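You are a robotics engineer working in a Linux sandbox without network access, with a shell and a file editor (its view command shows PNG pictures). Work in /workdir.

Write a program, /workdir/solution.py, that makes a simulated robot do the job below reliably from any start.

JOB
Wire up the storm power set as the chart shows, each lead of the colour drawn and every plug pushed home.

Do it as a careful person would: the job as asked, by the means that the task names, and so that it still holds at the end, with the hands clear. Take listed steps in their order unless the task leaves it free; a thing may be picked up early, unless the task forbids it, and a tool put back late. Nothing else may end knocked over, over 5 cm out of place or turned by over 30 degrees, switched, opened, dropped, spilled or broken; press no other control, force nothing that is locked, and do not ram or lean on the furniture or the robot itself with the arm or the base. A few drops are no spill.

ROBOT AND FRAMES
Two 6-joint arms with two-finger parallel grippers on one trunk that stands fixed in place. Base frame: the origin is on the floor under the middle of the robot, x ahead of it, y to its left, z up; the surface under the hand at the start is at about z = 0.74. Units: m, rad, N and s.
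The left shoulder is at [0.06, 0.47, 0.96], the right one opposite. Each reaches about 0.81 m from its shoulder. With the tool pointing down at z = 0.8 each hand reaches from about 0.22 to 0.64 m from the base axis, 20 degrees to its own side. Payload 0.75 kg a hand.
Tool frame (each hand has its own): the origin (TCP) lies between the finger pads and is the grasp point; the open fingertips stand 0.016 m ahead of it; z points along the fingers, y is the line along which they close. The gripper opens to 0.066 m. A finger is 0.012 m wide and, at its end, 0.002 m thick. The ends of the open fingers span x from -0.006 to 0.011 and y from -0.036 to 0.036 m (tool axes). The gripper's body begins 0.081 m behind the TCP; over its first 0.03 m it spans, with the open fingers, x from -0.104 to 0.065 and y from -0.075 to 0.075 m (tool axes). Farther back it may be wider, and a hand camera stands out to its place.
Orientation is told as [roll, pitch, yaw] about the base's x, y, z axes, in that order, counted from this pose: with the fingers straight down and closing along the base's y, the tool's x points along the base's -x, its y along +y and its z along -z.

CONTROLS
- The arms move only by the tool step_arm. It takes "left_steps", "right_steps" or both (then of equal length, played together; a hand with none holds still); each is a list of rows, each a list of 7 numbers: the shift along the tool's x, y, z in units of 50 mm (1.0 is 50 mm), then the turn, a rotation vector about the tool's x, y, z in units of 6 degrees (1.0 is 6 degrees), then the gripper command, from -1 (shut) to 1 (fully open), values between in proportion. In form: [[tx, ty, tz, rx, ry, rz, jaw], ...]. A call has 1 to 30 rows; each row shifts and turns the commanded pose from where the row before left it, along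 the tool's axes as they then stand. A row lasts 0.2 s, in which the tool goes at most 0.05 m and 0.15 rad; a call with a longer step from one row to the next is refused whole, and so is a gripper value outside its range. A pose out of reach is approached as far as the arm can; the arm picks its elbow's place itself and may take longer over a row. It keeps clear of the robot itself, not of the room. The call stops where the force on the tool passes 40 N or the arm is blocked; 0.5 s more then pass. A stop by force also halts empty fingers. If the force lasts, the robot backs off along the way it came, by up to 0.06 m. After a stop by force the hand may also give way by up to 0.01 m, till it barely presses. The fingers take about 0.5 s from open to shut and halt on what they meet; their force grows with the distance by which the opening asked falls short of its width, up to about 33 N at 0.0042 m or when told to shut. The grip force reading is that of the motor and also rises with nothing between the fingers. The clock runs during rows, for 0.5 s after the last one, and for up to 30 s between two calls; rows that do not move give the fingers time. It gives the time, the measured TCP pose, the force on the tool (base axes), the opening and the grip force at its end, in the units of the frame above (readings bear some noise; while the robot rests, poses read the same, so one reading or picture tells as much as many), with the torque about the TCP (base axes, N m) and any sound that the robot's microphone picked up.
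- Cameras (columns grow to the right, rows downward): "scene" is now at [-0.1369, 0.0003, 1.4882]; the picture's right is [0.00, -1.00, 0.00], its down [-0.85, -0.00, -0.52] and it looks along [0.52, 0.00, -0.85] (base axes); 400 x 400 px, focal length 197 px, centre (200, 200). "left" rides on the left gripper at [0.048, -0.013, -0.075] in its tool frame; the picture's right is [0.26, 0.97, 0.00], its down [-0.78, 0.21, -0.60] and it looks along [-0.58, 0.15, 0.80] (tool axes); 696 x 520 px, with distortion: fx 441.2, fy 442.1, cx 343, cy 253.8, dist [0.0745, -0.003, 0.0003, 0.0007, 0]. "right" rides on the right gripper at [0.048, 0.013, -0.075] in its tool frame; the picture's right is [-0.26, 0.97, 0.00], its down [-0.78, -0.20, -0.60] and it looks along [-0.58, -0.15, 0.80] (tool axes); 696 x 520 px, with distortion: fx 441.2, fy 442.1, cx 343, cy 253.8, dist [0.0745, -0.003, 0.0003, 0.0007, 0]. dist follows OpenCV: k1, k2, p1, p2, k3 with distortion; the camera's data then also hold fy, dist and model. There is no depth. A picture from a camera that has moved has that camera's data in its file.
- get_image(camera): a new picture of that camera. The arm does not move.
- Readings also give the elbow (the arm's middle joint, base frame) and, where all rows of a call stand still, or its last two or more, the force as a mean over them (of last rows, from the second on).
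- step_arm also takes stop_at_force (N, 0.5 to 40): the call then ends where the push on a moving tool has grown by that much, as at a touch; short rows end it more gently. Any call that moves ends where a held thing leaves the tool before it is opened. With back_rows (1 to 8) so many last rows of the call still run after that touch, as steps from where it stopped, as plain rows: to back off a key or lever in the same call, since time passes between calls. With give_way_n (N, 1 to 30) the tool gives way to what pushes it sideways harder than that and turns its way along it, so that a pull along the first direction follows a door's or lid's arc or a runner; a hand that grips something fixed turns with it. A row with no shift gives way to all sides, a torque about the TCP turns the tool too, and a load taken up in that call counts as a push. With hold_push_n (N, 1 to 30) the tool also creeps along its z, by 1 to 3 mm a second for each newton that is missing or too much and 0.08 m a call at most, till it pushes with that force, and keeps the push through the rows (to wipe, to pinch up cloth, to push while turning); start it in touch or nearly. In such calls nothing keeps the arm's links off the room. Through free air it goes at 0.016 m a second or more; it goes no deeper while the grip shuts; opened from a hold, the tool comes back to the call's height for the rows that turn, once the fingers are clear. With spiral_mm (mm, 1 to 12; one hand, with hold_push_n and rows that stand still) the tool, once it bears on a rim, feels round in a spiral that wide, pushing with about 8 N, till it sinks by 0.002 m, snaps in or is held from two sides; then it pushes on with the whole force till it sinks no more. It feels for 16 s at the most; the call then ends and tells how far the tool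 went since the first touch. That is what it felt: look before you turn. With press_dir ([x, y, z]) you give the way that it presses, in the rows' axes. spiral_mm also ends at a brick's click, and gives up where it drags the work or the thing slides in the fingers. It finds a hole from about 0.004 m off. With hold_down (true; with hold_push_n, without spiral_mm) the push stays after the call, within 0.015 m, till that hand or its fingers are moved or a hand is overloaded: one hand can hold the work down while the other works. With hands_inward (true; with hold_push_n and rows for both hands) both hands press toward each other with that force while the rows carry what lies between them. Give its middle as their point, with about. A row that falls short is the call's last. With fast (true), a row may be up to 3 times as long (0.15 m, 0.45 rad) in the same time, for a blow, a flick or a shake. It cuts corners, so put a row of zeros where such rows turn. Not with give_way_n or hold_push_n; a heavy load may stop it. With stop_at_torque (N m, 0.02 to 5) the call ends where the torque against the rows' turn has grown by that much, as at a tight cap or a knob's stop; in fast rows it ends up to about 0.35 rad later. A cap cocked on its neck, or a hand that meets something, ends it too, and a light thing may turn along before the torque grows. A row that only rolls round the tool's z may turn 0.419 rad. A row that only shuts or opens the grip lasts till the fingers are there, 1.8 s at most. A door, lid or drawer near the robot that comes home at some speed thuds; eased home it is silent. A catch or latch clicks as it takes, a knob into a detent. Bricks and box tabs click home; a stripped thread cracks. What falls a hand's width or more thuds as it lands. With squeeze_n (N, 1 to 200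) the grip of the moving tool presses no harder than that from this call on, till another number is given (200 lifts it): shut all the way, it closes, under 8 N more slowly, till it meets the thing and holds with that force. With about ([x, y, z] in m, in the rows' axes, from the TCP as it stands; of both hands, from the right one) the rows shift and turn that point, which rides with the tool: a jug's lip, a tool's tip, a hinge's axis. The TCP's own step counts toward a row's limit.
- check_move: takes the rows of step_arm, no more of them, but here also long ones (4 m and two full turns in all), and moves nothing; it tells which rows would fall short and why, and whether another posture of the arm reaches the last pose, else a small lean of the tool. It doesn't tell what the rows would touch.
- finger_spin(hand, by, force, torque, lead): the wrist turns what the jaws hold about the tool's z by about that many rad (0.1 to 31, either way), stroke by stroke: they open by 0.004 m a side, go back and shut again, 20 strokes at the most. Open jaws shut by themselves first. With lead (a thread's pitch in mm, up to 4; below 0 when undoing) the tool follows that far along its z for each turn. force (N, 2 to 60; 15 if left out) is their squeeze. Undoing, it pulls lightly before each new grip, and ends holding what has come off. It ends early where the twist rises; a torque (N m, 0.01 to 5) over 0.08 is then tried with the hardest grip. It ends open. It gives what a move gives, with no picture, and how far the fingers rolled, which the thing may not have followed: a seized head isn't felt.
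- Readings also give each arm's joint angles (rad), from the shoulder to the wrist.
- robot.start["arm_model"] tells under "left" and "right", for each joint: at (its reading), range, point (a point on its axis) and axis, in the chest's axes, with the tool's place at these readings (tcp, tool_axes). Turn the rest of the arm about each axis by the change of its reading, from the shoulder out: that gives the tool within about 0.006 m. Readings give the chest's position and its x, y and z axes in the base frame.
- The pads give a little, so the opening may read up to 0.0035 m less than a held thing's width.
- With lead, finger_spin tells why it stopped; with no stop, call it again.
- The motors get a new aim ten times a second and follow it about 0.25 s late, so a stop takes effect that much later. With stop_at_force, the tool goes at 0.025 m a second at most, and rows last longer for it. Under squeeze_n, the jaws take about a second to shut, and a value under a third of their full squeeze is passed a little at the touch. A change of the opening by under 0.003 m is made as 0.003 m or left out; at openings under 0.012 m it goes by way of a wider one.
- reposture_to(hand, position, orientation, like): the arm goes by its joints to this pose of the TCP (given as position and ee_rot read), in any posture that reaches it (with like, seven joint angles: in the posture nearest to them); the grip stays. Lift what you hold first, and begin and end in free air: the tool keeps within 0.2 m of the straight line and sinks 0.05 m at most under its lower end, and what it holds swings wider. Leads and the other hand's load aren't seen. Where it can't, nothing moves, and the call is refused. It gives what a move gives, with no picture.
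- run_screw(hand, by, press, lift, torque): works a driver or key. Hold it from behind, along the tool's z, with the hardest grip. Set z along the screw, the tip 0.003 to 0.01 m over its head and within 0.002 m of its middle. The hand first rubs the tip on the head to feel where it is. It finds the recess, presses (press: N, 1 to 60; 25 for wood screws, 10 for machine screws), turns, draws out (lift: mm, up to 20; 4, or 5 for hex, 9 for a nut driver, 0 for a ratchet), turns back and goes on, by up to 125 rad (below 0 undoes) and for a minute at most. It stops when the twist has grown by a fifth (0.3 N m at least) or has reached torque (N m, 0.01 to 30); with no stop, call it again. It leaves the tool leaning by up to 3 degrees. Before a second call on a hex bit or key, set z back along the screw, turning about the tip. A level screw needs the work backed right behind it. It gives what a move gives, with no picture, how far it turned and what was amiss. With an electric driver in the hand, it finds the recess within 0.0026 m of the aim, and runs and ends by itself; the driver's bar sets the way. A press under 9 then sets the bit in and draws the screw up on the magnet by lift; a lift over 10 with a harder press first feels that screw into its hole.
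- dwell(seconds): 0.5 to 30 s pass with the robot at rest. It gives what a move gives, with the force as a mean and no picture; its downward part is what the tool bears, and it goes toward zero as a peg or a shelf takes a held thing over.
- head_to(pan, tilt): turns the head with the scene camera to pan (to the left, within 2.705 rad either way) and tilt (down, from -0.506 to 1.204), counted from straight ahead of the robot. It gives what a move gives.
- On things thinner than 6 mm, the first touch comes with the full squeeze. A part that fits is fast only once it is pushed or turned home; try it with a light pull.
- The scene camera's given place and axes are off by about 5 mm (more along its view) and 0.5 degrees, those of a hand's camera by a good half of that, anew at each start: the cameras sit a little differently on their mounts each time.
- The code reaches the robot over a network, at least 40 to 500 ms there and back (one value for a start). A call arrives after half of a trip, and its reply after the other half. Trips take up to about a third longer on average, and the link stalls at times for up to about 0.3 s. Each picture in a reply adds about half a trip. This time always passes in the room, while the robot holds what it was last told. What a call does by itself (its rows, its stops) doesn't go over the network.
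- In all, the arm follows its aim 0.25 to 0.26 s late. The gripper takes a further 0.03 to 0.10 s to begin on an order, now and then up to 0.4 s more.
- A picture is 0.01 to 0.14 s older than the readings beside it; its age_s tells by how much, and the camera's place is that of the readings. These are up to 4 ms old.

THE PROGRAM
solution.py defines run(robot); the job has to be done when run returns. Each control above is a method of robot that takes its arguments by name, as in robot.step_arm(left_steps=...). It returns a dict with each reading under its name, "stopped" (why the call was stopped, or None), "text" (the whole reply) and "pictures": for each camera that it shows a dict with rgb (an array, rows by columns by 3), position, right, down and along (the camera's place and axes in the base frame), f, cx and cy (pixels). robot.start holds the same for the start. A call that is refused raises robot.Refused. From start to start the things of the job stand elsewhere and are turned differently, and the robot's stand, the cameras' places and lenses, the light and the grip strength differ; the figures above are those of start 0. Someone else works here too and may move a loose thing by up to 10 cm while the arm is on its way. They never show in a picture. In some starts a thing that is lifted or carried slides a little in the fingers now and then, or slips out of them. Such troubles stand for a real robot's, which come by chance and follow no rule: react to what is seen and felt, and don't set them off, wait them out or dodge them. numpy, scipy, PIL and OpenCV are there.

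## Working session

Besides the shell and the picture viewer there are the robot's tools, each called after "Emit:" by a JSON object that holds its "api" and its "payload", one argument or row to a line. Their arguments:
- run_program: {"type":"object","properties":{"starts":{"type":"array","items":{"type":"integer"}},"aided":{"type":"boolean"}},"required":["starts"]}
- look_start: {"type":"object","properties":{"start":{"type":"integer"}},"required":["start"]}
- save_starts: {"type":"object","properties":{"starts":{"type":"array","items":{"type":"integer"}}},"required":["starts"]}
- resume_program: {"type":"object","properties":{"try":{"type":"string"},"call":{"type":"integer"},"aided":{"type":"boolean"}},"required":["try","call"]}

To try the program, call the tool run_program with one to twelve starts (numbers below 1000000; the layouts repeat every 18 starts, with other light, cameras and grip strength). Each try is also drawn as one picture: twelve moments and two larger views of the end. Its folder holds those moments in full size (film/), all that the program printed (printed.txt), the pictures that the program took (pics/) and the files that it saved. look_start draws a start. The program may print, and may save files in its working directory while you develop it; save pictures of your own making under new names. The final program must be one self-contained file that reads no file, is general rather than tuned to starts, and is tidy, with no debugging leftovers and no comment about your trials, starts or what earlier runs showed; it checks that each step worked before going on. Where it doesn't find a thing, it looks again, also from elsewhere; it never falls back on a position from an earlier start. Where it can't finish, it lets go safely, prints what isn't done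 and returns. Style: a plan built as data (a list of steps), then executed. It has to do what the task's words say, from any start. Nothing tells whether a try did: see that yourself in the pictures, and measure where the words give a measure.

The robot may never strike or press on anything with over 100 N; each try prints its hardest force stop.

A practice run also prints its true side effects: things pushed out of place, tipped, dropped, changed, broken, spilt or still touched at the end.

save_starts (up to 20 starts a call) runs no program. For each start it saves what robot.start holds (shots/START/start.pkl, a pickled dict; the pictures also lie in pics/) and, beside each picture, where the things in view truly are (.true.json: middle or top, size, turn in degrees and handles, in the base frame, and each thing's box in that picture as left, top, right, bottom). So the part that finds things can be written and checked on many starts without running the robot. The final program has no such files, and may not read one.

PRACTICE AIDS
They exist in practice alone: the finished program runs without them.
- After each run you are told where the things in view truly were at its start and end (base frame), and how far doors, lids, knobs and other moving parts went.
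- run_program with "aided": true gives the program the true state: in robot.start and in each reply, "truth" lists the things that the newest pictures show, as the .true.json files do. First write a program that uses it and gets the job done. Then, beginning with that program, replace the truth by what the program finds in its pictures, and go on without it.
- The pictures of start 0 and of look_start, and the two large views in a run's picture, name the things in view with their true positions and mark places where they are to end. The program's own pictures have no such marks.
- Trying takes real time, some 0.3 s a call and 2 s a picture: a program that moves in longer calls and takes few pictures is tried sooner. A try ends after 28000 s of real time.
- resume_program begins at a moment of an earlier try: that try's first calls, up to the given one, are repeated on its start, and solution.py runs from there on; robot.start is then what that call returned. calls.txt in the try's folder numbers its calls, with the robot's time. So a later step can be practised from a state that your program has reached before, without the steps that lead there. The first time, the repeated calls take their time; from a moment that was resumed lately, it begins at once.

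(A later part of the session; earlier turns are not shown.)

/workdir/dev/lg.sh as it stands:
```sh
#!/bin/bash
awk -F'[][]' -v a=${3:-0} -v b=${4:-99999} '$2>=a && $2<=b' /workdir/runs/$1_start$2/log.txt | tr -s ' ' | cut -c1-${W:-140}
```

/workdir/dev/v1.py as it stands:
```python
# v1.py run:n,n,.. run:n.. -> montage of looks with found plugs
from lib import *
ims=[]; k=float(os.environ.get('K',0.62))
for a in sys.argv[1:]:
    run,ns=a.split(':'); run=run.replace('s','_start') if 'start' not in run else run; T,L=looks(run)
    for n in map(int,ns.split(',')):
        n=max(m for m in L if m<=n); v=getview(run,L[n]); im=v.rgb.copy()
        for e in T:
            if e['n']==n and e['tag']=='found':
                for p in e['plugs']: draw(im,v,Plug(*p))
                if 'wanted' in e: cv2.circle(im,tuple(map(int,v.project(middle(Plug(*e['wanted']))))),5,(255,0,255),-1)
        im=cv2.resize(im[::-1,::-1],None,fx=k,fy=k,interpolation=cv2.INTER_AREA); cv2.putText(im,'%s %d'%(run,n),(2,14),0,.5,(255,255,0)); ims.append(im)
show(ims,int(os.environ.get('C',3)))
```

```bash
cd /workdir; W=150 dev/lg.sh 037 244 296 440 | grep -v "push\| at \|socket\|lower\|landings" ; cd dev; rm -f ../v/a.png; K=0.7 C=3 python3 v1.py 037s244:300,303,322,347,349,353,371,373,394
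```

```text
[299] down [ 5.59 -3.32 10.06 -0.45 -20.56 -6.27] [ -5.8 -12.2 14.1]
[300] gentle 16.8 7.8 0
[301] lifted 15.2
[302] width 14.8 ['usb'] 32.5
[304] held 0.65 [ 2.65 1.22 -3.32] [ -1.92 -19.63 0.84] w 14.8
[304] for LAMP cost inf roll 0.00
[304] lay down [-110. -40. -33.5] -80.0 (0.35, 0, 0.0)
[311] ===== LAMP
[313] near right [0.35 0. 0. ] usb 0.83 moved 12 turn 0.01 [-115.06 -29.02 -31.75] -79.0
[313] crowded True 0.0 29.0 34.0
[313] room 0.012
[319] down [ 0.07 -0.58 -0.03 -3.52 -3.04 -1.55] [1.2 2.7 1.7]
[320] gentle 15.2 9.1 0
[321] width 14.8 ['usb'] 33.4
[321] draw back
[324] held 0.79 [-0.26 1.34 1.5 ] [-0.46 0.28 -0.88] w 14.8
[324] for LAMP cost 0.00 roll 0.00
[328] held 0.91 [-1.28 -0.86 2.77] [-0.91 -3.92 -0.63] w 14.8
[330] held 0.92 [-0.26 0.02 -0.25] [-1.11 0.19 -0.74] w 14.8
[332] enter [-3.76 0.58 -1.15] [0. 0.]
[344] in LAMP
[344] choose [('0.86 0.4', 'usb', array([-158., 8.]), 'lamp')]
[344] ===== lamp
[347] TROUBLE the white plug isn't where it was
[347] choose [('0.72 0.4', 'barrel', array([-83., -22.]), 'lamp')]
[347] ===== lamp
[349] near left [0.57 0. 0. ] barrel 0.87 moved 50 turn 0.48 [-37.43 -41.28 -33.82] -38.0
[349] TROUBLE the white plug is hemmed in
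[356] tug right [-37.43 -41.28 -33.82] [-86.43 -2.28 -33.5 ] -45.0 [ 0. 90. 0.]
[364] cord 7 [-90.43 2.72 -33.5 ] -45.0 3.1 6.3
[366] tugged 3.1 [ -6.8 -11.6 1.4]
[369] choose [('0.61 1.1', 'barrel', array([-198., 58.]), 'lamp')]
[369] ===== lamp
[371] TROUBLE the white plug isn't where it was
[373] search ('LAMP', 'lamp') 0 0 ['0.91']
[373] choose [('0.91 4.0', 'barrel', array([-36., -14.]), 'lamp')]
[373] ===== lamp
[373] TROUBLE the white plug is hemmed in
[379] tug right [-36.02 -14.02 -33.58] [-86.02 96.98 -33.5 ] 124.0 [-45. -77.94 0. ]
[387] cord 7 [-93.02 92.98 -33.5 ] 112.0 3.1 4.1
[389] tugged 3.1 [ 8.9 7.4 -2.1]
[394] search ('LAMP', 'lamp') 0 0 ['0.79']
[394] choose [('0.86 4.0', 'barrel', array([-24., -45.]), 'lamp')]
[394] ===== lamp
[394] direct inf relay inf
[394] TROUBLE the white plug lies out of reach
[400] tug right [-24.12 -44.52 -33.58] [-85.12 -4.52 -33.5 ] -34.0 [ 0. 90. 0.]
[408] cord 7 [-77.12 -9.52 -33.5 ] -34.0 2.3 33.5
[410] tugged 2.3 [ -5.5 -12.8 2.4]
[412] HEARD pop
[415] examine battery + 0.73 x -1.6 yaw 0
[417] examine fan 0.70 x 0.6 yaw 1
[419] examine BAT+ 0.73 x -2.0 yaw 1
[419] examine FAN 0.74 x -1.8 yaw 2
[422] examine SUN- 0.67 x -0.3 yaw -1
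[422] examine SUN+ 0.73 x -1.2 yaw -0
[424] examine solar - 0.68 x -0.8 yaw -0
[424] examine solar + 0.69 x -0.1 yaw -0
[424] EMPTY LAMP
[427] search ('LAMP', 'lamp') 0 0 ['0.75']
[427] choose [('0.75 4.0', 'usb', array([-10., 38.]), 'LAMP')]
[427] ===== LAMP
[427] TROUBLE the white plug is hemmed in
[435] tug left [-10.24 37.53 -33.31] [-75.24 94.53 -33.5 ] -45.0 [-77.94 45. 0. ]
```

View /workdir/v/a.png

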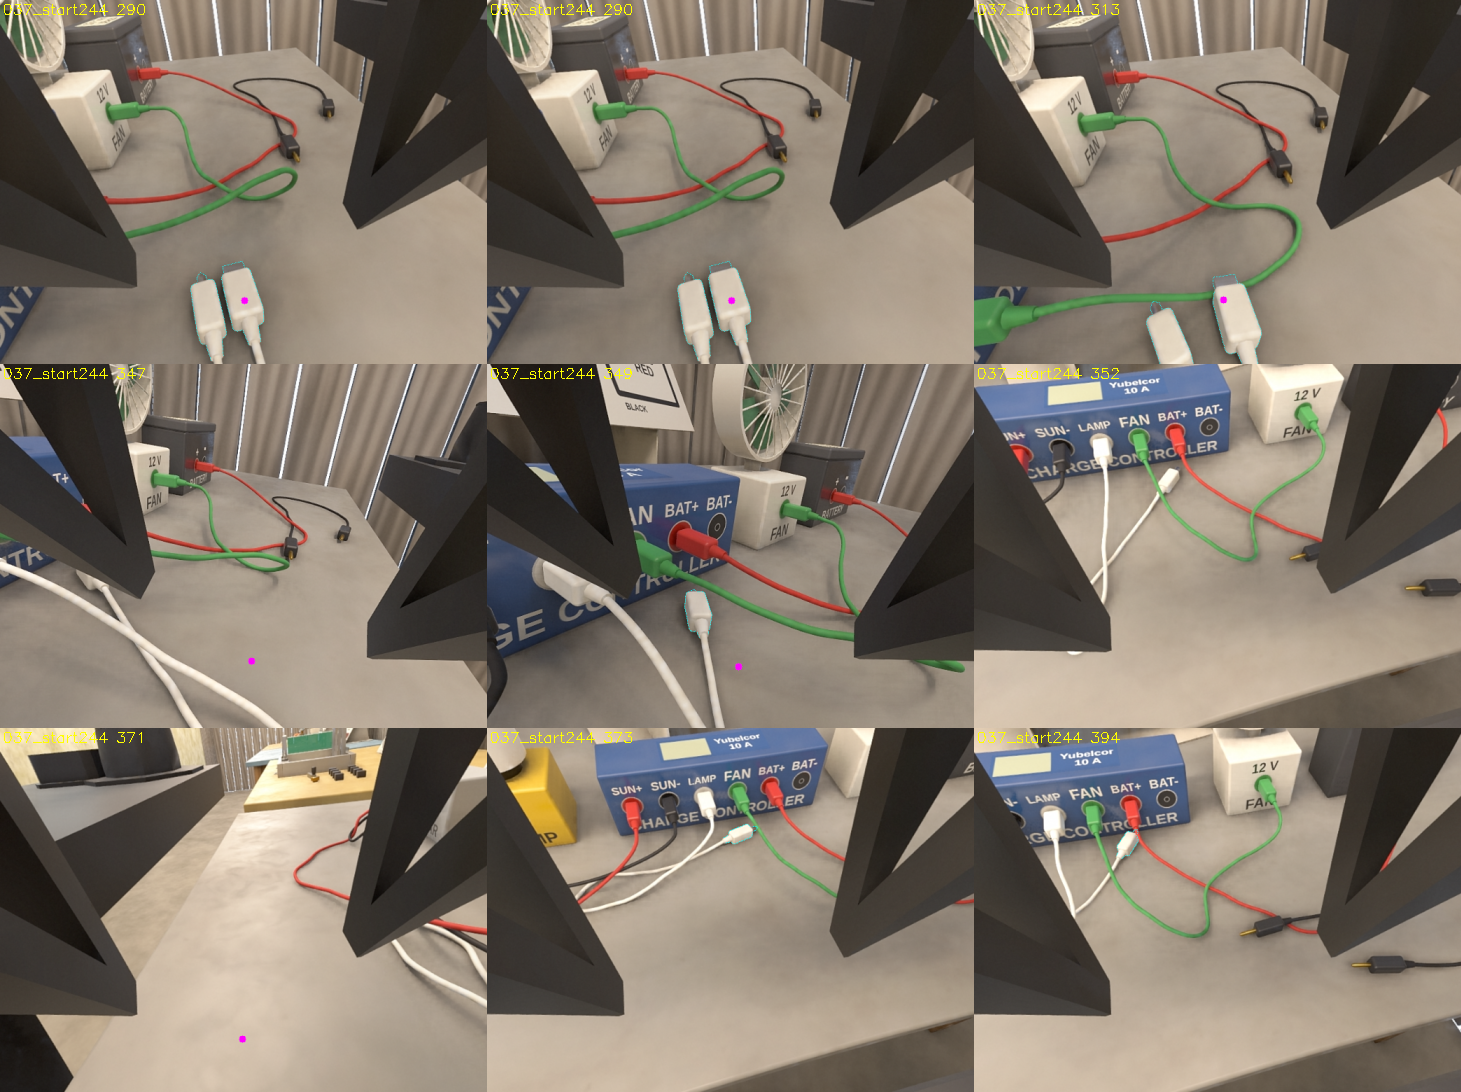

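```bash
cd /workdir; W=170 dev/lg.sh 037 244 284 296 | grep -v "push\| at \|socket\|lower"; W=170 dev/lg.sh 037 244 436 680 | grep -v "push\| at \|socket\|lower\|landings\|examine\|held\|gentle\|crowded\|down \[\|room\|enter"; W=170 dev/lg.sh 037 249 150 230 | grep -v "push\| at \|socket\|lower\|landings\|examine\|gentle\|crowded\|room\|enter"
```

```text
[284] in FAN
[284] ##### connect (Lead(colour='white', ends=('LAMP', 'lamp'), side=0),) 502.8
[284] choose [('0.87 0.4', 'barrel', array([-109., 6.]), 'lamp'), ('0.86 0.0', 'usb', array([-158., 8.]), 'LAMP')]
[284] ===== lamp
[287] near left [0.57 0. 0. ] usb 0.88 moved 11 turn 0.16 [-111.92 -4.1 -33.07] -81.0
[290] near right [0.35 0. 0. ] usb 0.89 moved 3 turn 0.01 [-110.9 -6.54 -33.88] -80.0
[290] landings [(-24, 123), (-16, 113), (-8, 58), (0, 63), (8, 53), (16, 33), (24, 36)]
[290] crowded True 0.016 196.0 9.0
[290] room 0.005
[444] cord 1 [-72.24 88.53 -33.5 ] -45.0 3.1 5.9
[446] tugged 3.1 [ 4.6 -7.5 -2.2]
[452] search ('LAMP', 'lamp') 0 0 ['0.79']
[452] choose [('0.79 0.0', 'usb', array([-88., 91.]), 'LAMP')]
[452] ===== LAMP
[454] near right [0.35 0. 0. ] usb 0.80 moved 12 turn 0.00 [-96.28 88.44 -24.94] -21.0
[461] width 14.8 ['usb'] 32.9
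[463] for LAMP cost 0.25 roll 0.00
[480] in LAMP
[482] search ('LAMP', 'lamp') 0 0 ['0.75']
[482] choose [('0.75 4.0', 'barrel', array([-28., 9.]), 'lamp')]
[482] ===== lamp
[482] TROUBLE the white plug is hemmed in
[490] tug right [-27.97 9.22 -35.01] [-99.97 41.22 -33.5 ] 158.0 [ 0. -90. 0.]
[498] cord 8 [-105.97 43.22 -33.5 ] 169.0 3.1 10.9
[500] HEARD pop
[500] tugged 3.1 [ 6. 5. -2.3]
[515] EMPTY LAMP
[518] search ('LAMP', 'lamp') 0 0 ['0.81', '0.62']
[518] choose [('0.76 4.0', 'barrel', array([-23., -30.]), 'lamp'), ('0.95 4.0', 'usb', array([-25., 1.]), 'LAMP')]
[518] ===== lamp
[518] TROUBLE the white plug is hemmed in
[518] FAILED the white plug is hemmed in
[518] ##### connect (Lead(colour='black', ends=('BAT-', 'battery -'), side=-1),) 1004.7
[518] choose [('0.93 0.4', 'banana', array([-204., -268.]), 'battery -'), ('0.94 0.7', 'banana', array([-233., -255.]), 'BAT-')]
[518] ===== battery -
[520] near right [0.27 0.1 0. ] banana 0.66 moved 29 turn 0.32 [-229.5 -260.33 -24.04] 81.0
[522] near right [0.27 0.3 0. ] banana 0.66 moved 1 turn 0.01 [-230.64 -260.76 -24.57] 82.0
[529] lifted 12.5
[530] width 12.1 ['banana'] 30.2
[532] for battery - cost 0.00 roll 0.00
[557] MISSED battery -
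[573] in battery -
[573] choose [('0.89 0.0', 'banana', array([-170., -170.]), 'BAT-')]
[573] ===== BAT-
[575] near right [0.35 0. 0. ] banana 0.86 moved 3 turn 0.01 [-170.03 -167.77 -32.57] 94.0
[582] width 12.1 ['banana'] 30.1
[584] for BAT- cost 0.00 roll 0.00
[603] in BAT-
[603] ##### review () 1144.8
[614] ##### connect (Lead(colour='black', ends=('SUN-', 'solar -'), side=1),) 1168.9
[614] ##### connect (Lead(colour='red', ends=('SUN+', 'solar +'), side=1),) 1168.9
[614] ##### connect (Lead(colour='red', ends=('BAT+', 'battery +'), side=-1),) 1168.9
[614] ##### connect (Lead(colour='green', ends=('FAN', 'fan'), side=0),) 1168.9
[614] ##### connect (Lead(colour='white', ends=('LAMP', 'lamp'), side=0),) 1168.9
[614] choose [('0.76 4.0', 'barrel', array([-23., -30.]), 'lamp'), ('0.95 4.0', 'usb', array([-25., 1.]), 'LAMP')]
[614] ===== LAMP
[614] TROUBLE the white plug is hemmed in
[623] tug right [-25.05 1.18 -33.49] [-84.05 -27.82 -33.5 ] 45.0 [-90. 0. 0.]
[631] cord 4 [-66.05 -45.82 -33.5 ] 11.0 3.1 4.8
[633] tugged 3.1 [ 5.7 4.4 -3. ]
[637] HEARD pop
[638] search ('LAMP', 'lamp') 0 0 ['0.95', '0.94']
[638] choose [('0.94 0.0', 'usb', array([-81., 5.]), 'LAMP'), ('0.95 1.1', 'barrel', array([-102., -43.]), 'lamp')]
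[638] ===== LAMP
[640] near right [0.35 0. 0. ] usb 0.92 moved 2 turn 0.01 [-81. 3.13 -33.62] 8.0
[649] width 14.8 ['usb'] 32.7
[651] for LAMP cost 0.00 roll 0.00
[669] in LAMP
[680] EMPTY FAN
[680] choose [('0.95 1.1', 'barrel', array([-102., -43.]), 'lamp')]
[680] ===== lamp
[150] held 0.81 [ 0.51 -0.74 0.68] [0.17 0. 0.4 ] w 11.9
[152] held 0.72 [-0.17 0.28 -0.07] [0.61 0.37 0.59] w 11.9
[163] in SUN+
[163] ##### connect (Lead(colour='white', ends=('LAMP', 'lamp'), side=0),) 320.1
[163] choose [('0.91 4.0', 'barrel', array([ -34., -104.]), 'lamp'), ('0.92 0.2', 'usb', array([-81., -91.]), 'LAMP')]
[163] ===== lamp
[163] direct inf relay 3.46
[166] near right [0. 0.3 0. ] barrel 0.94 moved 2 turn 0.01 [ -34.14 -105.38 -33.56] -104.0
[171] down [ 0.1 0.45 0.21 -2.4 0.18 -1.15] [-7.2 -5.2 3.8]
[173] lifted 12.3
[174] width 11.9 ['barrel'] 30.0
[175] lay down [-110. 80. -33.5] -47.0 (0.0, 0.2, 0.0)
[182] ===== lamp
[185] near left [0.57 0. 0. ] barrel 0.83 moved 61 turn 1.07 [-157.71 41.83 -32.59] -108.0
[187] near left [0.57 0. 0. ] barrel 0.87 moved 3 turn 0.01 [-158.81 44.03 -30.37] -107.0
[192] down [-0.17 0.19 1.65 -1.81 -2.37 3.83] [-4.6 4.8 2.5]
[194] lifted 17.1
[195] square up 16.4
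[199] width 11.9 ['barrel'] 29.9
[201] held 0.57 [12.22 -0.56 -7.48] [ 0.53 8.02 -1.25] w 11.9
[201] TROUBLE the white plug doesn't sit well in the fingers
[201] lay down [-110. 80. -33.5] -108.0 (0.57, 0, 0.0)
[208] choose [('0.92 0.2', 'usb', array([-81., -91.]), 'LAMP'), ('0.80 0.4', 'barrel', array([-110., 80.]), 'lamp')]
[208] ===== LAMP
[211] near right [0.35 0.1 0. ] usb 0.73 moved 22 turn 0.31 [-80.26 -69.1 -33.09] -87.0
[213] near right [0.35 0. 0. ] usb 0.85 moved 2 turn 0.01 [-80.36 -67.77 -32.1 ] -88.0
[220] down [ 0.95 -1.59 0.04 -0.39 -1.69 -4.94] [-7.3 -8.3 2. ]
[222] width 14.7 ['usb'] 32.9
[224] held 0.76 [ 2.14 -0.44 -2.54] [-1.87 1.27 -1.39] w 14.7
[224] for LAMP cost 0.00 roll 0.00
[228] held 0.88 [-3.28 -0.22 2.82] [-1.03 -0.72 -1.4 ] w 14.7
[230] held 0.89 [-0.11 0.32 0.28] [-1.26 -0.73 -1.22] w 14.7
```

```bash
cd /workdir; W=170 dev/lg.sh 037 240 190 290 | grep -v "push\| at \|socket\|lower\|landings\|examine\|crowded\|room\|enter"; cd dev; rm -f ../v/a.png; K=0.7 C=3 python3 v1.py 037s240:168,203,205,222,243,254,258,262,264
```

```text
[199] in lamp
[199] choose [('0.93 0.0', 'usb', array([-113., -98.]), 'LAMP')]
[199] ===== LAMP
[201] near right [0.35 0. 0. ] barrel 0.79 moved 25 turn 0.29 [-116.64 -73.76 -28.21] -90.0
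[203] near right [0.35 0. 0. ] barrel 0.80 moved 6 turn 0.00 [-118.05 -74.75 -34.23] -89.0
[210] down [ 3.14 -5.46 0.62 -10.84 -0.67 -13.59] [ -5.2 -10.6 6.9]
[211] gentle 12.3 8.3 0
[212] width 12.0 ['barrel'] 25.6
[213] lay down [-150. -80. -33.5] -89.0 (0.35, 0, 0.0)
[220] ===== LAMP
[222] near right [0.35 0. 0. ] barrel 0.79 moved 5 turn 0.01 [-151.08 -75.6 -31.06] -88.0
[229] down [-1.9 2.74 0.13 2.6 -0.38 1.99] [ 3.7 7.1 -1.4]
[230] gentle 12.3 9.0 0
[231] width 12.0 ['barrel'] 25.5
[231] draw back
[233] lay down [-150. -80. -33.5] -89.0 (0.35, 0, 0.0)
[240] TROUBLE the white plug keeps rolling onto its side
[246] tug right [-150. -80. -33.5] [-143. -19. -33.5] 90.0 [ 0. 90. 0.]
[254] cord 14 [-146. -13. -33.5] 90.0 2.5 11.6
[256] tugged 2.5 [-4.9 -7. 1.2]
[261] search ('LAMP', 'lamp') 0 0 ['0.88']
[261] choose [('0.88 0.0', 'usb', array([-148., 6.]), 'LAMP')]
[261] ===== LAMP
[263] near right [0.35 0. 0. ] usb 0.88 moved 1 turn 0.00 [-146.94 6.42 -33.1 ] -88.0
[272] down [-0.2 1.31 2.13 0.38 -2.03 9.19] [-4.6 -6.8 0.9]
[273] gentle 15.4 8.2 0
[274] width 14.8 ['usb'] 27.9
[276] held 0.71 [ 3.1 -1.13 -4.92] [-1.43 2.6 -0.5 ] w 14.8
[276] for LAMP cost 0.00 roll 0.00
[280] held 0.79 [-1.11 1.76 2.71] [-1.68 -2.11 -0.58] w 14.8
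[282] held 0.74 [0.13 0.23 0.15] [-1.59 -1.2 -0.24] w 14.8
```

View /workdir/v/a.png

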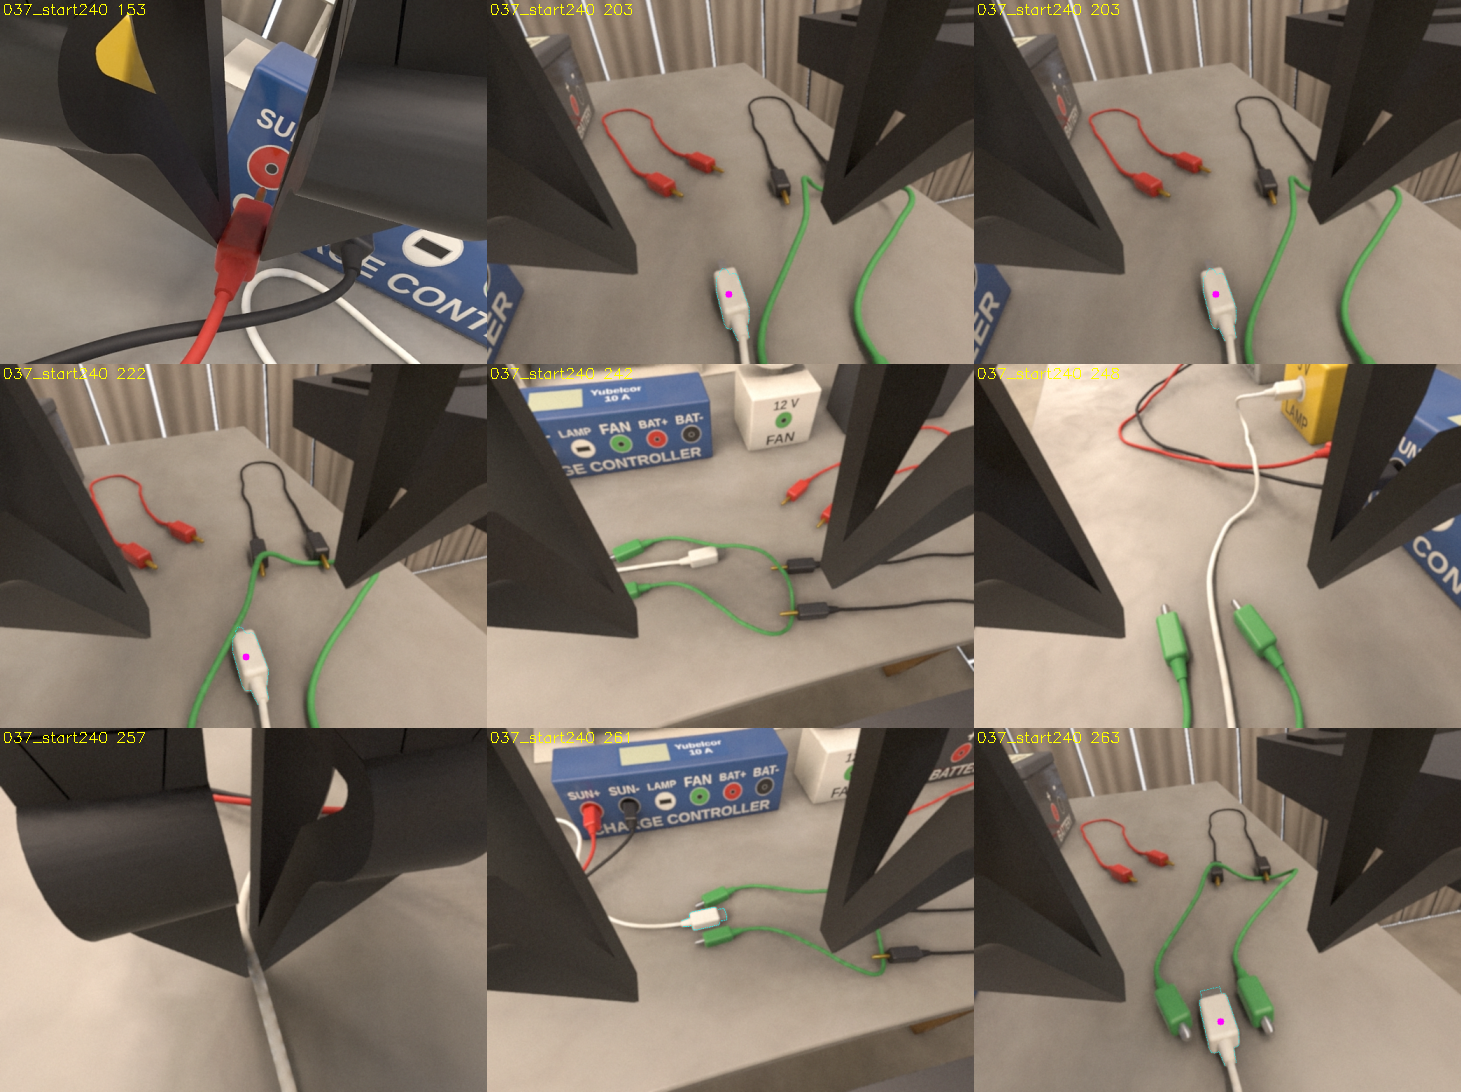

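```bash
cd /workdir; cat src/d_plug.py
```

```text
# ---------------------------------------------------------------- plugs

Plug = namedtuple("Plug", "colour kind T score")


def middle(plug):
    return carry(plug.T, BODY_MIDDLE)


def lying_at(point, yaw):
    return pose(point, turned(yaw=yaw)) @ pose(-BODY_MIDDLE)


def lying_flat(T):
    return lying_at(carry(T, BODY_MIDDLE), heading(T))


def ring(x, radius):
    a = np.linspace(0, 2 * np.pi, 20, endpoint=False)
    return np.c_[np.full(20, x), radius * np.cos(a), radius * np.sin(a)]


def plug_parts(colour, kind):
    """Corner points of four convex parts: body, strain relief, pin and the start of the lead.
    The shaded rim of a coloured plug doesn't show as its colour, so that looks a little smaller."""
    size, inset = KINDS[kind], {"white": 0.0, "black": 0.00025}.get(colour, 0.0002)
    bevel = 0.0027 - inset
    ball = np.vstack([ring(bevel * np.sin(a), bevel * np.cos(a)) for a in np.linspace(0, np.pi / 2, 4)])
    inner = np.sign(ball + 1e-9) * (np.array([BODY_LENGTH / 2, size.half_width, HALF_HEIGHT]) - bevel - inset)
    body = np.vstack([(ball + inner) * [end, 1, 1] for end in (-1, 1)]) + BODY_MIDDLE
    r, tip = size.pin_half_width - 0.0002, size.pin_length
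    if kind == "usb":
        pin = grid([0, tip - 0.0015], [-r, r], [-size.pin_half_height, size.pin_half_height]).reshape(-1, 3)
    else:
        pin = np.vstack([ring(0, r), ring(tip - 0.003, r), ring(tip, 0.0006)])
    return [body, np.vstack([ring(-BODY_LENGTH, 0.0042 - inset), ring(-BODY_LENGTH - 0.01, 0.0028 - inset)]), pin,
            np.vstack([ring(-BODY_LENGTH - 0.009, 0.0022), ring(-BODY_LENGTH - 0.022, 0.003)])]


PARTS = {(s.colour, s.kind): plug_parts(s.colour, s.kind) for s in SOCKETS.values()}


def likeness(view, colour):
    """Picture of how much each pixel is of this colour: about 0 on the table and 1 on a plug."""
    if colour not in view.likeness:
        r, g, b = cv2.split(view.rgb / view.grey)
        measure = {"red": lambda: (r - g) / 0.7, "green": lambda: (g - np.maximum(r, b)) / 0.35, "gold": lambda: (g - b) / 0.45,
                   "black": lambda: -np.log(0.05 + 0.95 * np.maximum(r, g)) / 0.7, "white": lambda: (np.minimum(r, g) - 1) / 0.3}
        view.likeness[colour] = measure[colour]()
    return view.likeness[colour]


def outline(view, T, parts):
    """Points on the plug's outline (plug axes), their outward normals in the picture and their parts."""
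    spacing = max(1.5, 0.0008 * view.f[0] / norm(T[:3, 3] - view.T[:3, 3]))
    rims = []
    for points in parts:
        pixels = view.project(carry(T, points))
        order = cv2.convexHull(pixels.astype(np.float32), returnPoints=False)[:, 0]
        along = np.roll(pixels[order], -1, 0) - pixels[order]
        length = np.maximum(norm(along, axis=1), 1e-9)
        rims.append((points[order], pixels[order], along[:, ::-1] * [1, -1] / length[:, None], length))
    found = []
    for part, (points, _, normals, length) in enumerate(rims[:3]):
        ends = np.cumsum(length)
        at = np.arange(spacing / 2, ends[-1], spacing)[:300]
        i = np.searchsorted(ends, at)
        points = points[i] + (np.roll(points, -1, 0) - points)[i] * (1 - (ends[i] - at) / length[i])[:, None]
        pixels, keep = view.project(carry(T, points)), np.ones(len(at), bool)
        for _, corners, outward, _ in rims[:part] + rims[part + 1:]:
            keep &= (pixels @ outward.T - np.sum(corners * outward, 1)).max(1) > 1
        found.append((points[keep], normals[i][keep], np.full(keep.sum(), part)))
    return [np.concatenate(column) for column in zip(*found)]


def colour_steps(view, plug, probes, part):
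    """How much the plug's own colours fall off outward along each line of probes."""
    metal = likeness(view, "gold" if plug.kind == "banana" else "black")
    across = np.where(part[:, None] == 2, sample(metal, probes), sample(likeness(view, plug.colour), probes))
    drop = across[:, :-6] - across[:, 6:]
    return drop if plug.kind == "banana" else np.where(part[:, None] == 2, abs(drop), drop)


def any_steps(view, plug, probes, part):
    """How much the picture changes along each line of probes: for a white plug in the hand's shadow."""
    across = np.log(sample(view.soft, probes) + 25)
    return np.tanh(norm(across[:, :-6] - across[:, 6:], axis=-1) / 0.6) * 0.8


def fit_plug(view, plug, spread, windows, steps=colour_steps):
    """Draw the plug's outline onto the edges in the picture. The spread says how far it may shift
    and turn, in its own axes; the score of the result is the share of outline that shows."""
    to_middle, spread = pose(BODY_MIDDLE), np.asarray(spread, float)

    def placed(x):
        return plug.T @ to_middle @ nudge(x) @ inverse(to_middle)

    x = np.zeros(6)
    scale = view.f[0] / norm(middle(plug) - view.T[:3, 3])
    for window in np.maximum(np.array(windows) * 0.001 * scale, 2.0):
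        points, normals, part = outline(view, placed(x), PARTS[plug[:2]])
        pixels = view.project(carry(placed(x), points))
        shown = np.minimum(sample(view.free, pixels + 2 * normals), sample(view.free, pixels - 2 * normals)) > 0.9
        if shown.sum() < 0.2 * len(shown) + 10:
            return plug._replace(score=0.0)
        hidden = np.bincount(part[~shown], minlength=3)
        points, normals, part, pixels = points[shown], normals[shown], part[shown], pixels[shown]
        offsets = np.arange(-2 * int(window) - 4, 2 * int(window) + 5) / 2
        drop, offsets = steps(view, plug, pixels[:, None] + normals[:, None] * offsets[:, None], part), offsets[3:-3]
        rows = np.arange(len(drop))
        best = (drop * np.exp(-0.5 * (offsets / window) ** 2))[:, 1:-1].argmax(1) + 1
        low, top, high = drop[rows, best - 1], drop[rows, best], drop[rows, best + 1]
        error = offsets[best] + (0.25 * (high - low) / np.maximum(2 * top - low - high, 1e-3)).clip(-0.5, 0.5)
        strength = ((top - 0.05) / 0.25).clip(0, 1)
        trust = strength * np.where((part == 2) & (plug.kind != "banana"), 0.3, 1)
        moved = view.project([carry(placed(x + step), points) for step in 1e-5 * np.eye(6)])
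        J = np.sum((moved - pixels) * normals, -1).T / 1e-5
        step = np.zeros(6)
        for _ in range(3):
            weight = trust / (1 + ((error - J @ step) / (0.5 * window)) ** 2) / max(1.0, 0.3 * window) ** 2
            step = np.linalg.solve((J.T * weight) @ J + np.diag(spread ** -2), (J.T * weight) @ error - x / spread ** 2)
        x = x + step
    agree = strength * np.exp(-0.5 * ((error - J @ step) / max(0.9, 0.0003 * scale)) ** 2)
    shares = (np.bincount(part, agree, 3) + 0.5 * hidden + 0.5) / (np.bincount(part, minlength=3) + hidden + 1)
    score = np.max(np.array([[0.5, 0.25, 0.25], [0.4, 0.1, 0.5]] if plug.kind == "banana" else [[0.6, 0.3, 0.1]]) @ shares)
    if steps is colour_steps:
        inside = view.project(carry(placed(x), grid(np.linspace(-0.034, -0.003, 12), [-0.002, 0.002], [0])))
        filled = np.percentile(sample(likeness(view, plug.colour), inside), 70)
        score *= np.clip(filled / (0.25 if plug.colour == "white" else 0.6), 0, 1)
    return plug._replace(T=placed(x), score=score)


def right_way_round(view, plug):
    """Above zero where the lead's colour goes on behind the body rather than before it."""
    ahead = np.arange(0.003, 0.017, 0.002)
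    paint, ends = likeness(view, plug.colour).clip(0, 1), []
    for places in (-BODY_LENGTH - ahead, ahead):
        points = carry(plug.T, grid(places, [-0.0012, 0.0012], [0]))
        shown = view.sees(points)
        ends.append(np.mean(np.where(shown, sample(paint, view.project(points)), 0.5)))
    return ends[0] - ends[1]


def blobs(image):
    """How much each place of a millimetre map stands out from all sides as a plug's body does."""
    def moved(layer, by):
        return cv2.warpAffine(layer, np.array([[1, 0, -by[1]], [0, 1, -by[0]]]), layer.shape[::-1])

    soft, scores = cv2.GaussianBlur(cv2.resize(image, None, fx=0.5, fy=0.5, interpolation=cv2.INTER_AREA), (0, 0), 1.3), []
    for yaw in np.arange(12) * np.pi / 12:
        along, across = turned(yaw=yaw)[:2, :2].T / 2
        inside = (soft + moved(soft, 8 * along) + moved(soft, -8 * along)) / 3
        around = [(moved(soft, a * along + b * across) + moved(soft, c * along + d * across)) / 2
                  for a, b, c, d in ((7, 15, -7, 15), (7, -15, -7, -15), (24, 6, 24, -6), (-24, 6, -24, -6))]
        scores.append(inside - 0.5 * np.max(around, 0) - 0.5 * np.mean(around, 0))
    return np.max(scores, 0)


LYING = np.array([0.006, 0.006, 0.002, 0.12, 0.08, 0.3])
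KINDS_OF = {colour: sorted({s.kind for s in SOCKETS.values() if s.colour == colour})
            for colour in ("red", "black", "green", "white")}


def ground(image):
    """The slow changes of a millimetre map."""
    coarse = cv2.medianBlur((image[::4, ::4] * 50 + 128).clip(0, 255).astype(np.uint8), 13)
    return cv2.resize((coarse.astype(np.float32) - 128) / 50, image.shape[::-1])


def top_view(view, colour, places):
    """Likeness to the colour at places on the table, less its slow changes. Only what has that colour
    at a plug's top and at its bottom counts, and thin gaps, as from a lead lying across, are bridged."""
    shown = sample(view.free * view.table, view.project(places)) > 0.9
    image, low, high = (np.where(shown, sample(likeness(view, colour), view.project(places + [0, 0, z])), 0)
                        .astype(np.float32) for z in (0, -0.004, 0.004))
    body = np.min([cv2.morphologyEx(layer, cv2.MORPH_CLOSE, disc(3)) for layer in (image, low, high)], 0)
    return np.where(shown, body - ground(image), 0).clip(0, 1).astype(np.float32)


def rough_fits(view, colour, point):
    """Poses of a lying plug near the point whose outlines suit the picture: the best few that differ."""
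    span, kind, options = np.arange(-0.009, 0.0091, 0.0015), KINDS_OF[colour][0], []
    places = point + grid(span, span, [0]).reshape(-1, 3)
    shifts, gauge = view.project(places) - view.project(point), 0.001 * view.f[0] / norm(point - view.T[:3, 3])
    for yaw in np.arange(40) * np.pi / 20:
        T = lying_at(point, yaw)
        points, normals, part = (column[::2] for column in outline(view, T, PARTS[colour, kind]))
        probes = view.project(carry(T, points)) + shifts[:, None] + np.array([-gauge, gauge])[:, None, None, None] * normals
        inside, outside = np.where(part == 2, sample(likeness(view, "gold" if kind == "banana" else "black"), probes),
                                   sample(likeness(view, colour), probes))
        drop = np.where((part == 2) & (kind != "banana"), abs(inside - outside), inside - outside)
        weights = np.where(part == 2, 2.5 if kind == "banana" else 0.7, 1)
        scores = np.average(drop.clip(-0.1, 0.4) * sample(view.free, probes).min(0), 1, weights)
        options += [(scores[k], places[k], yaw) for k in np.argsort(-scores)[:30]]
    chosen = []
    for score, place, yaw in sorted(options, key=lambda option: -option[0]):
        if len(chosen) < 3 and score > 0.06 and all(norm(place - p) > 0.009 or abs(wrap(yaw - y)) > 1 for p, y in chosen):
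            chosen.append((place, yaw))
    return [Plug(colour, kind, lying_at(place, yaw), 0) for place, yaw in chosen]


def find_plugs(view, colour, places, expected=()):
    """The plugs of a colour that lie within a millimetre grid of places at the height of their axes."""
    best, places = blobs(top_view(view, colour, places)), places[::2, ::2]
    plugs, seeds = [], [np.r_[middle(plug)[:2], places[0, 0, 2]] for plug in expected if view.sees(middle(plug))]
    while len(seeds) < 8 and best.max() > 0.25:
        i, j = np.unravel_index(best.argmax(), best.shape)
        best[max(i - 5, 0):i + 6, max(j - 5, 0):j + 6] = 0
        seeds.append(places[i, j])

    def is_new(point):
        return all(norm(point - middle(plug)) > 0.012 or plug.score < 0.78 for plug in plugs)

    for seed in filter(is_new, seeds):
        for guess in rough_fits(view, colour, seed):
            if is_new(middle(guess)):
                plugs.append(settle(view, guess))
    return distinct(plugs)


def distinct(plugs):
    """The plausible fits, and of those that overlap the best."""
    plugs = sorted((plug for plug in plugs if plug.score > 0.55), key=lambda plug: -plug.score)
    return [plug for k, plug in enumerate(plugs) if all(norm(middle(plug) - middle(p)) > 0.012 for p in plugs[:k])]


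def settle(view, plug):
    """The best fit of any kind of this colour near the plug's pose. If a close search gives a poor fit,
    the search is widened, and then the plug is taken to lie on an edge, on its nose, or both."""
    def tried(lift=0.0, roll=0.0, dip=0.0, spread=1.0, windows=(3, 2, 1.2, 0.7, 0.4)):
        T = plug.T @ pose(BODY_MIDDLE + [0, 0, lift], turned(roll, dip)) @ pose(-BODY_MIDDLE)
        fits = [fit_plug(view, Plug(plug.colour, kind, T, 0), spread * LYING, windows) for kind in KINDS_OF[plug.colour]]
        return [fit._replace(score=fit.score * (0.9 if lift else 1)) for fit in fits]

    fits = tried(spread=0.5, windows=(1.5, 1.2, 1, 0.7, 0.4))
    if 0.3 < max(fit.score for fit in fits) < 0.8:
        fits += tried()
    if 0.4 < max(fit.score for fit in fits) < 0.72:
        fits += tried(0.002, np.pi / 4) + tried(0.004, 0, 0.3) + tried(0.005, np.pi / 4, 0.3)
    best = max(fits, key=lambda fit: fit.score)
    return best._replace(score=best.score * (1 + 0.5 * min(right_way_round(view, best), 0)))


AROUND = 0.001 * grid(np.arange(-60, 80), np.arange(-40, 41), [2])[:, :, 0]


def clutter(view, plug):
    """For the places AROUND a lying plug's middle: 1 where a lead or another plug shows, a little where unseen."""
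    pixels = view.project(carry(lying_flat(plug.T), AROUND + BODY_MIDDLE))
    parts = [sample(cv2.dilate(view.hull(carry(plug.T, part)), disc(2)), pixels) > 0 for part in PARTS[plug[:2]]]
    shown, own, taken = sample(view.free, pixels) > 0.9, np.any(parts, 0), []
    shadow = 0.35 * cv2.dilate(own.astype(np.uint8), disc(5))
    for colour in KINDS_OF:
        image = np.where(shown, sample(likeness(view, colour), pixels), 0)
        there = image - ground(np.where(own, 0, image)) > 0.55 + shadow * (colour == "black")
        there &= ~(own if colour == plug.colour else parts[2] & ~parts[0])
        taken.append(cv2.morphologyEx(there.astype(np.uint8), cv2.MORPH_OPEN, disc(1)))
    return np.where(shown, np.max(taken, 0), 0.1)


def crowding(taken, plug, along, beside):
    """Square millimetres of clutter within a finger's reach of a place along the plug, and so far beside it."""
    x, y = AROUND[..., 0] - along, AROUND[..., 1]
    return taken[(-0.0085 < x) & (x < 0.0105) & (abs(y) < KINDS[plug.kind].half_width + beside)].sum()


def stretches(view, colour, places):
    """Straight pieces of lead of this colour with nothing beside them, within a millimetre grid of
    places. Each is given as the pose that a plug would have there, both ways round."""
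    pixels = view.project(places - [0, 0, 0.004])
    shown = sample(view.free * view.table, pixels) > 0.9
    layers = {name: np.where(shown, sample(likeness(view, name), pixels), 0) for name in KINDS_OF}
    layers = {name: (layer - ground(layer)).clip(0, 0.7) / 0.7 for name, layer in layers.items()}
    taken = (~shown | (np.max(list(layers.values()), 0) > 0.7)).astype(np.float32)
    own = layers[colour] - (colour == "black") * np.maximum(layers["red"], layers["green"])
    own, span, scores = cv2.GaussianBlur(own, (0, 0), 0.8), np.arange(-18, 19), []
    for yaw in np.arange(16) * np.pi / 16:
        along, across = abs(grid(span, span) @ turned(yaw=yaw)[:2, :2]).transpose(2, 0, 1)
        core, sides = (along < 12) & (across < 1.2), (along < 10) & (6 < across) & (across < 14)
        scores.append(cv2.filter2D(own, -1, core / core.sum()) - 4 * cv2.filter2D(taken, -1, sides / sides.sum()))
    best, yaws, found = np.max(scores, 0), np.argmax(scores, 0) * np.pi / 16, []
    while best.max() > 0.7 and len(found) < 80:
        i, j = np.unravel_index(best.argmax(), best.shape)
        best[max(i - 9, 0):i + 10, max(j - 9, 0):j + 10] = 0
        found += [lying_at(places[i, j], yaws[i, j] + turn) for turn in (0, np.pi)]
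    return found


def bare_share(view, plug):
    """Share of the plug's top that shows its colour, in light or shade."""
    top = carry(plug.T, grid(np.linspace(-0.026, -0.003, 12), [-0.003, 0, 0.003], [HALF_HEIGHT]))
    r, g, b = np.moveaxis(sample(view.soft, view.project(top)) / view.grey + 0.05, -1, 0)
    most, least = np.max([r, g, b], 0), np.min([r, g, b], 0)
    return np.mean({"red": (r > 1.15 * g) & (b > 0.7 * g), "green": g > 1.04 * np.maximum(r, b),
                    "black": (least > 0.6 * most) & (most < 1), "white": (least > 0.7 * most) & (most > 0.4)}[plug.colour])
```

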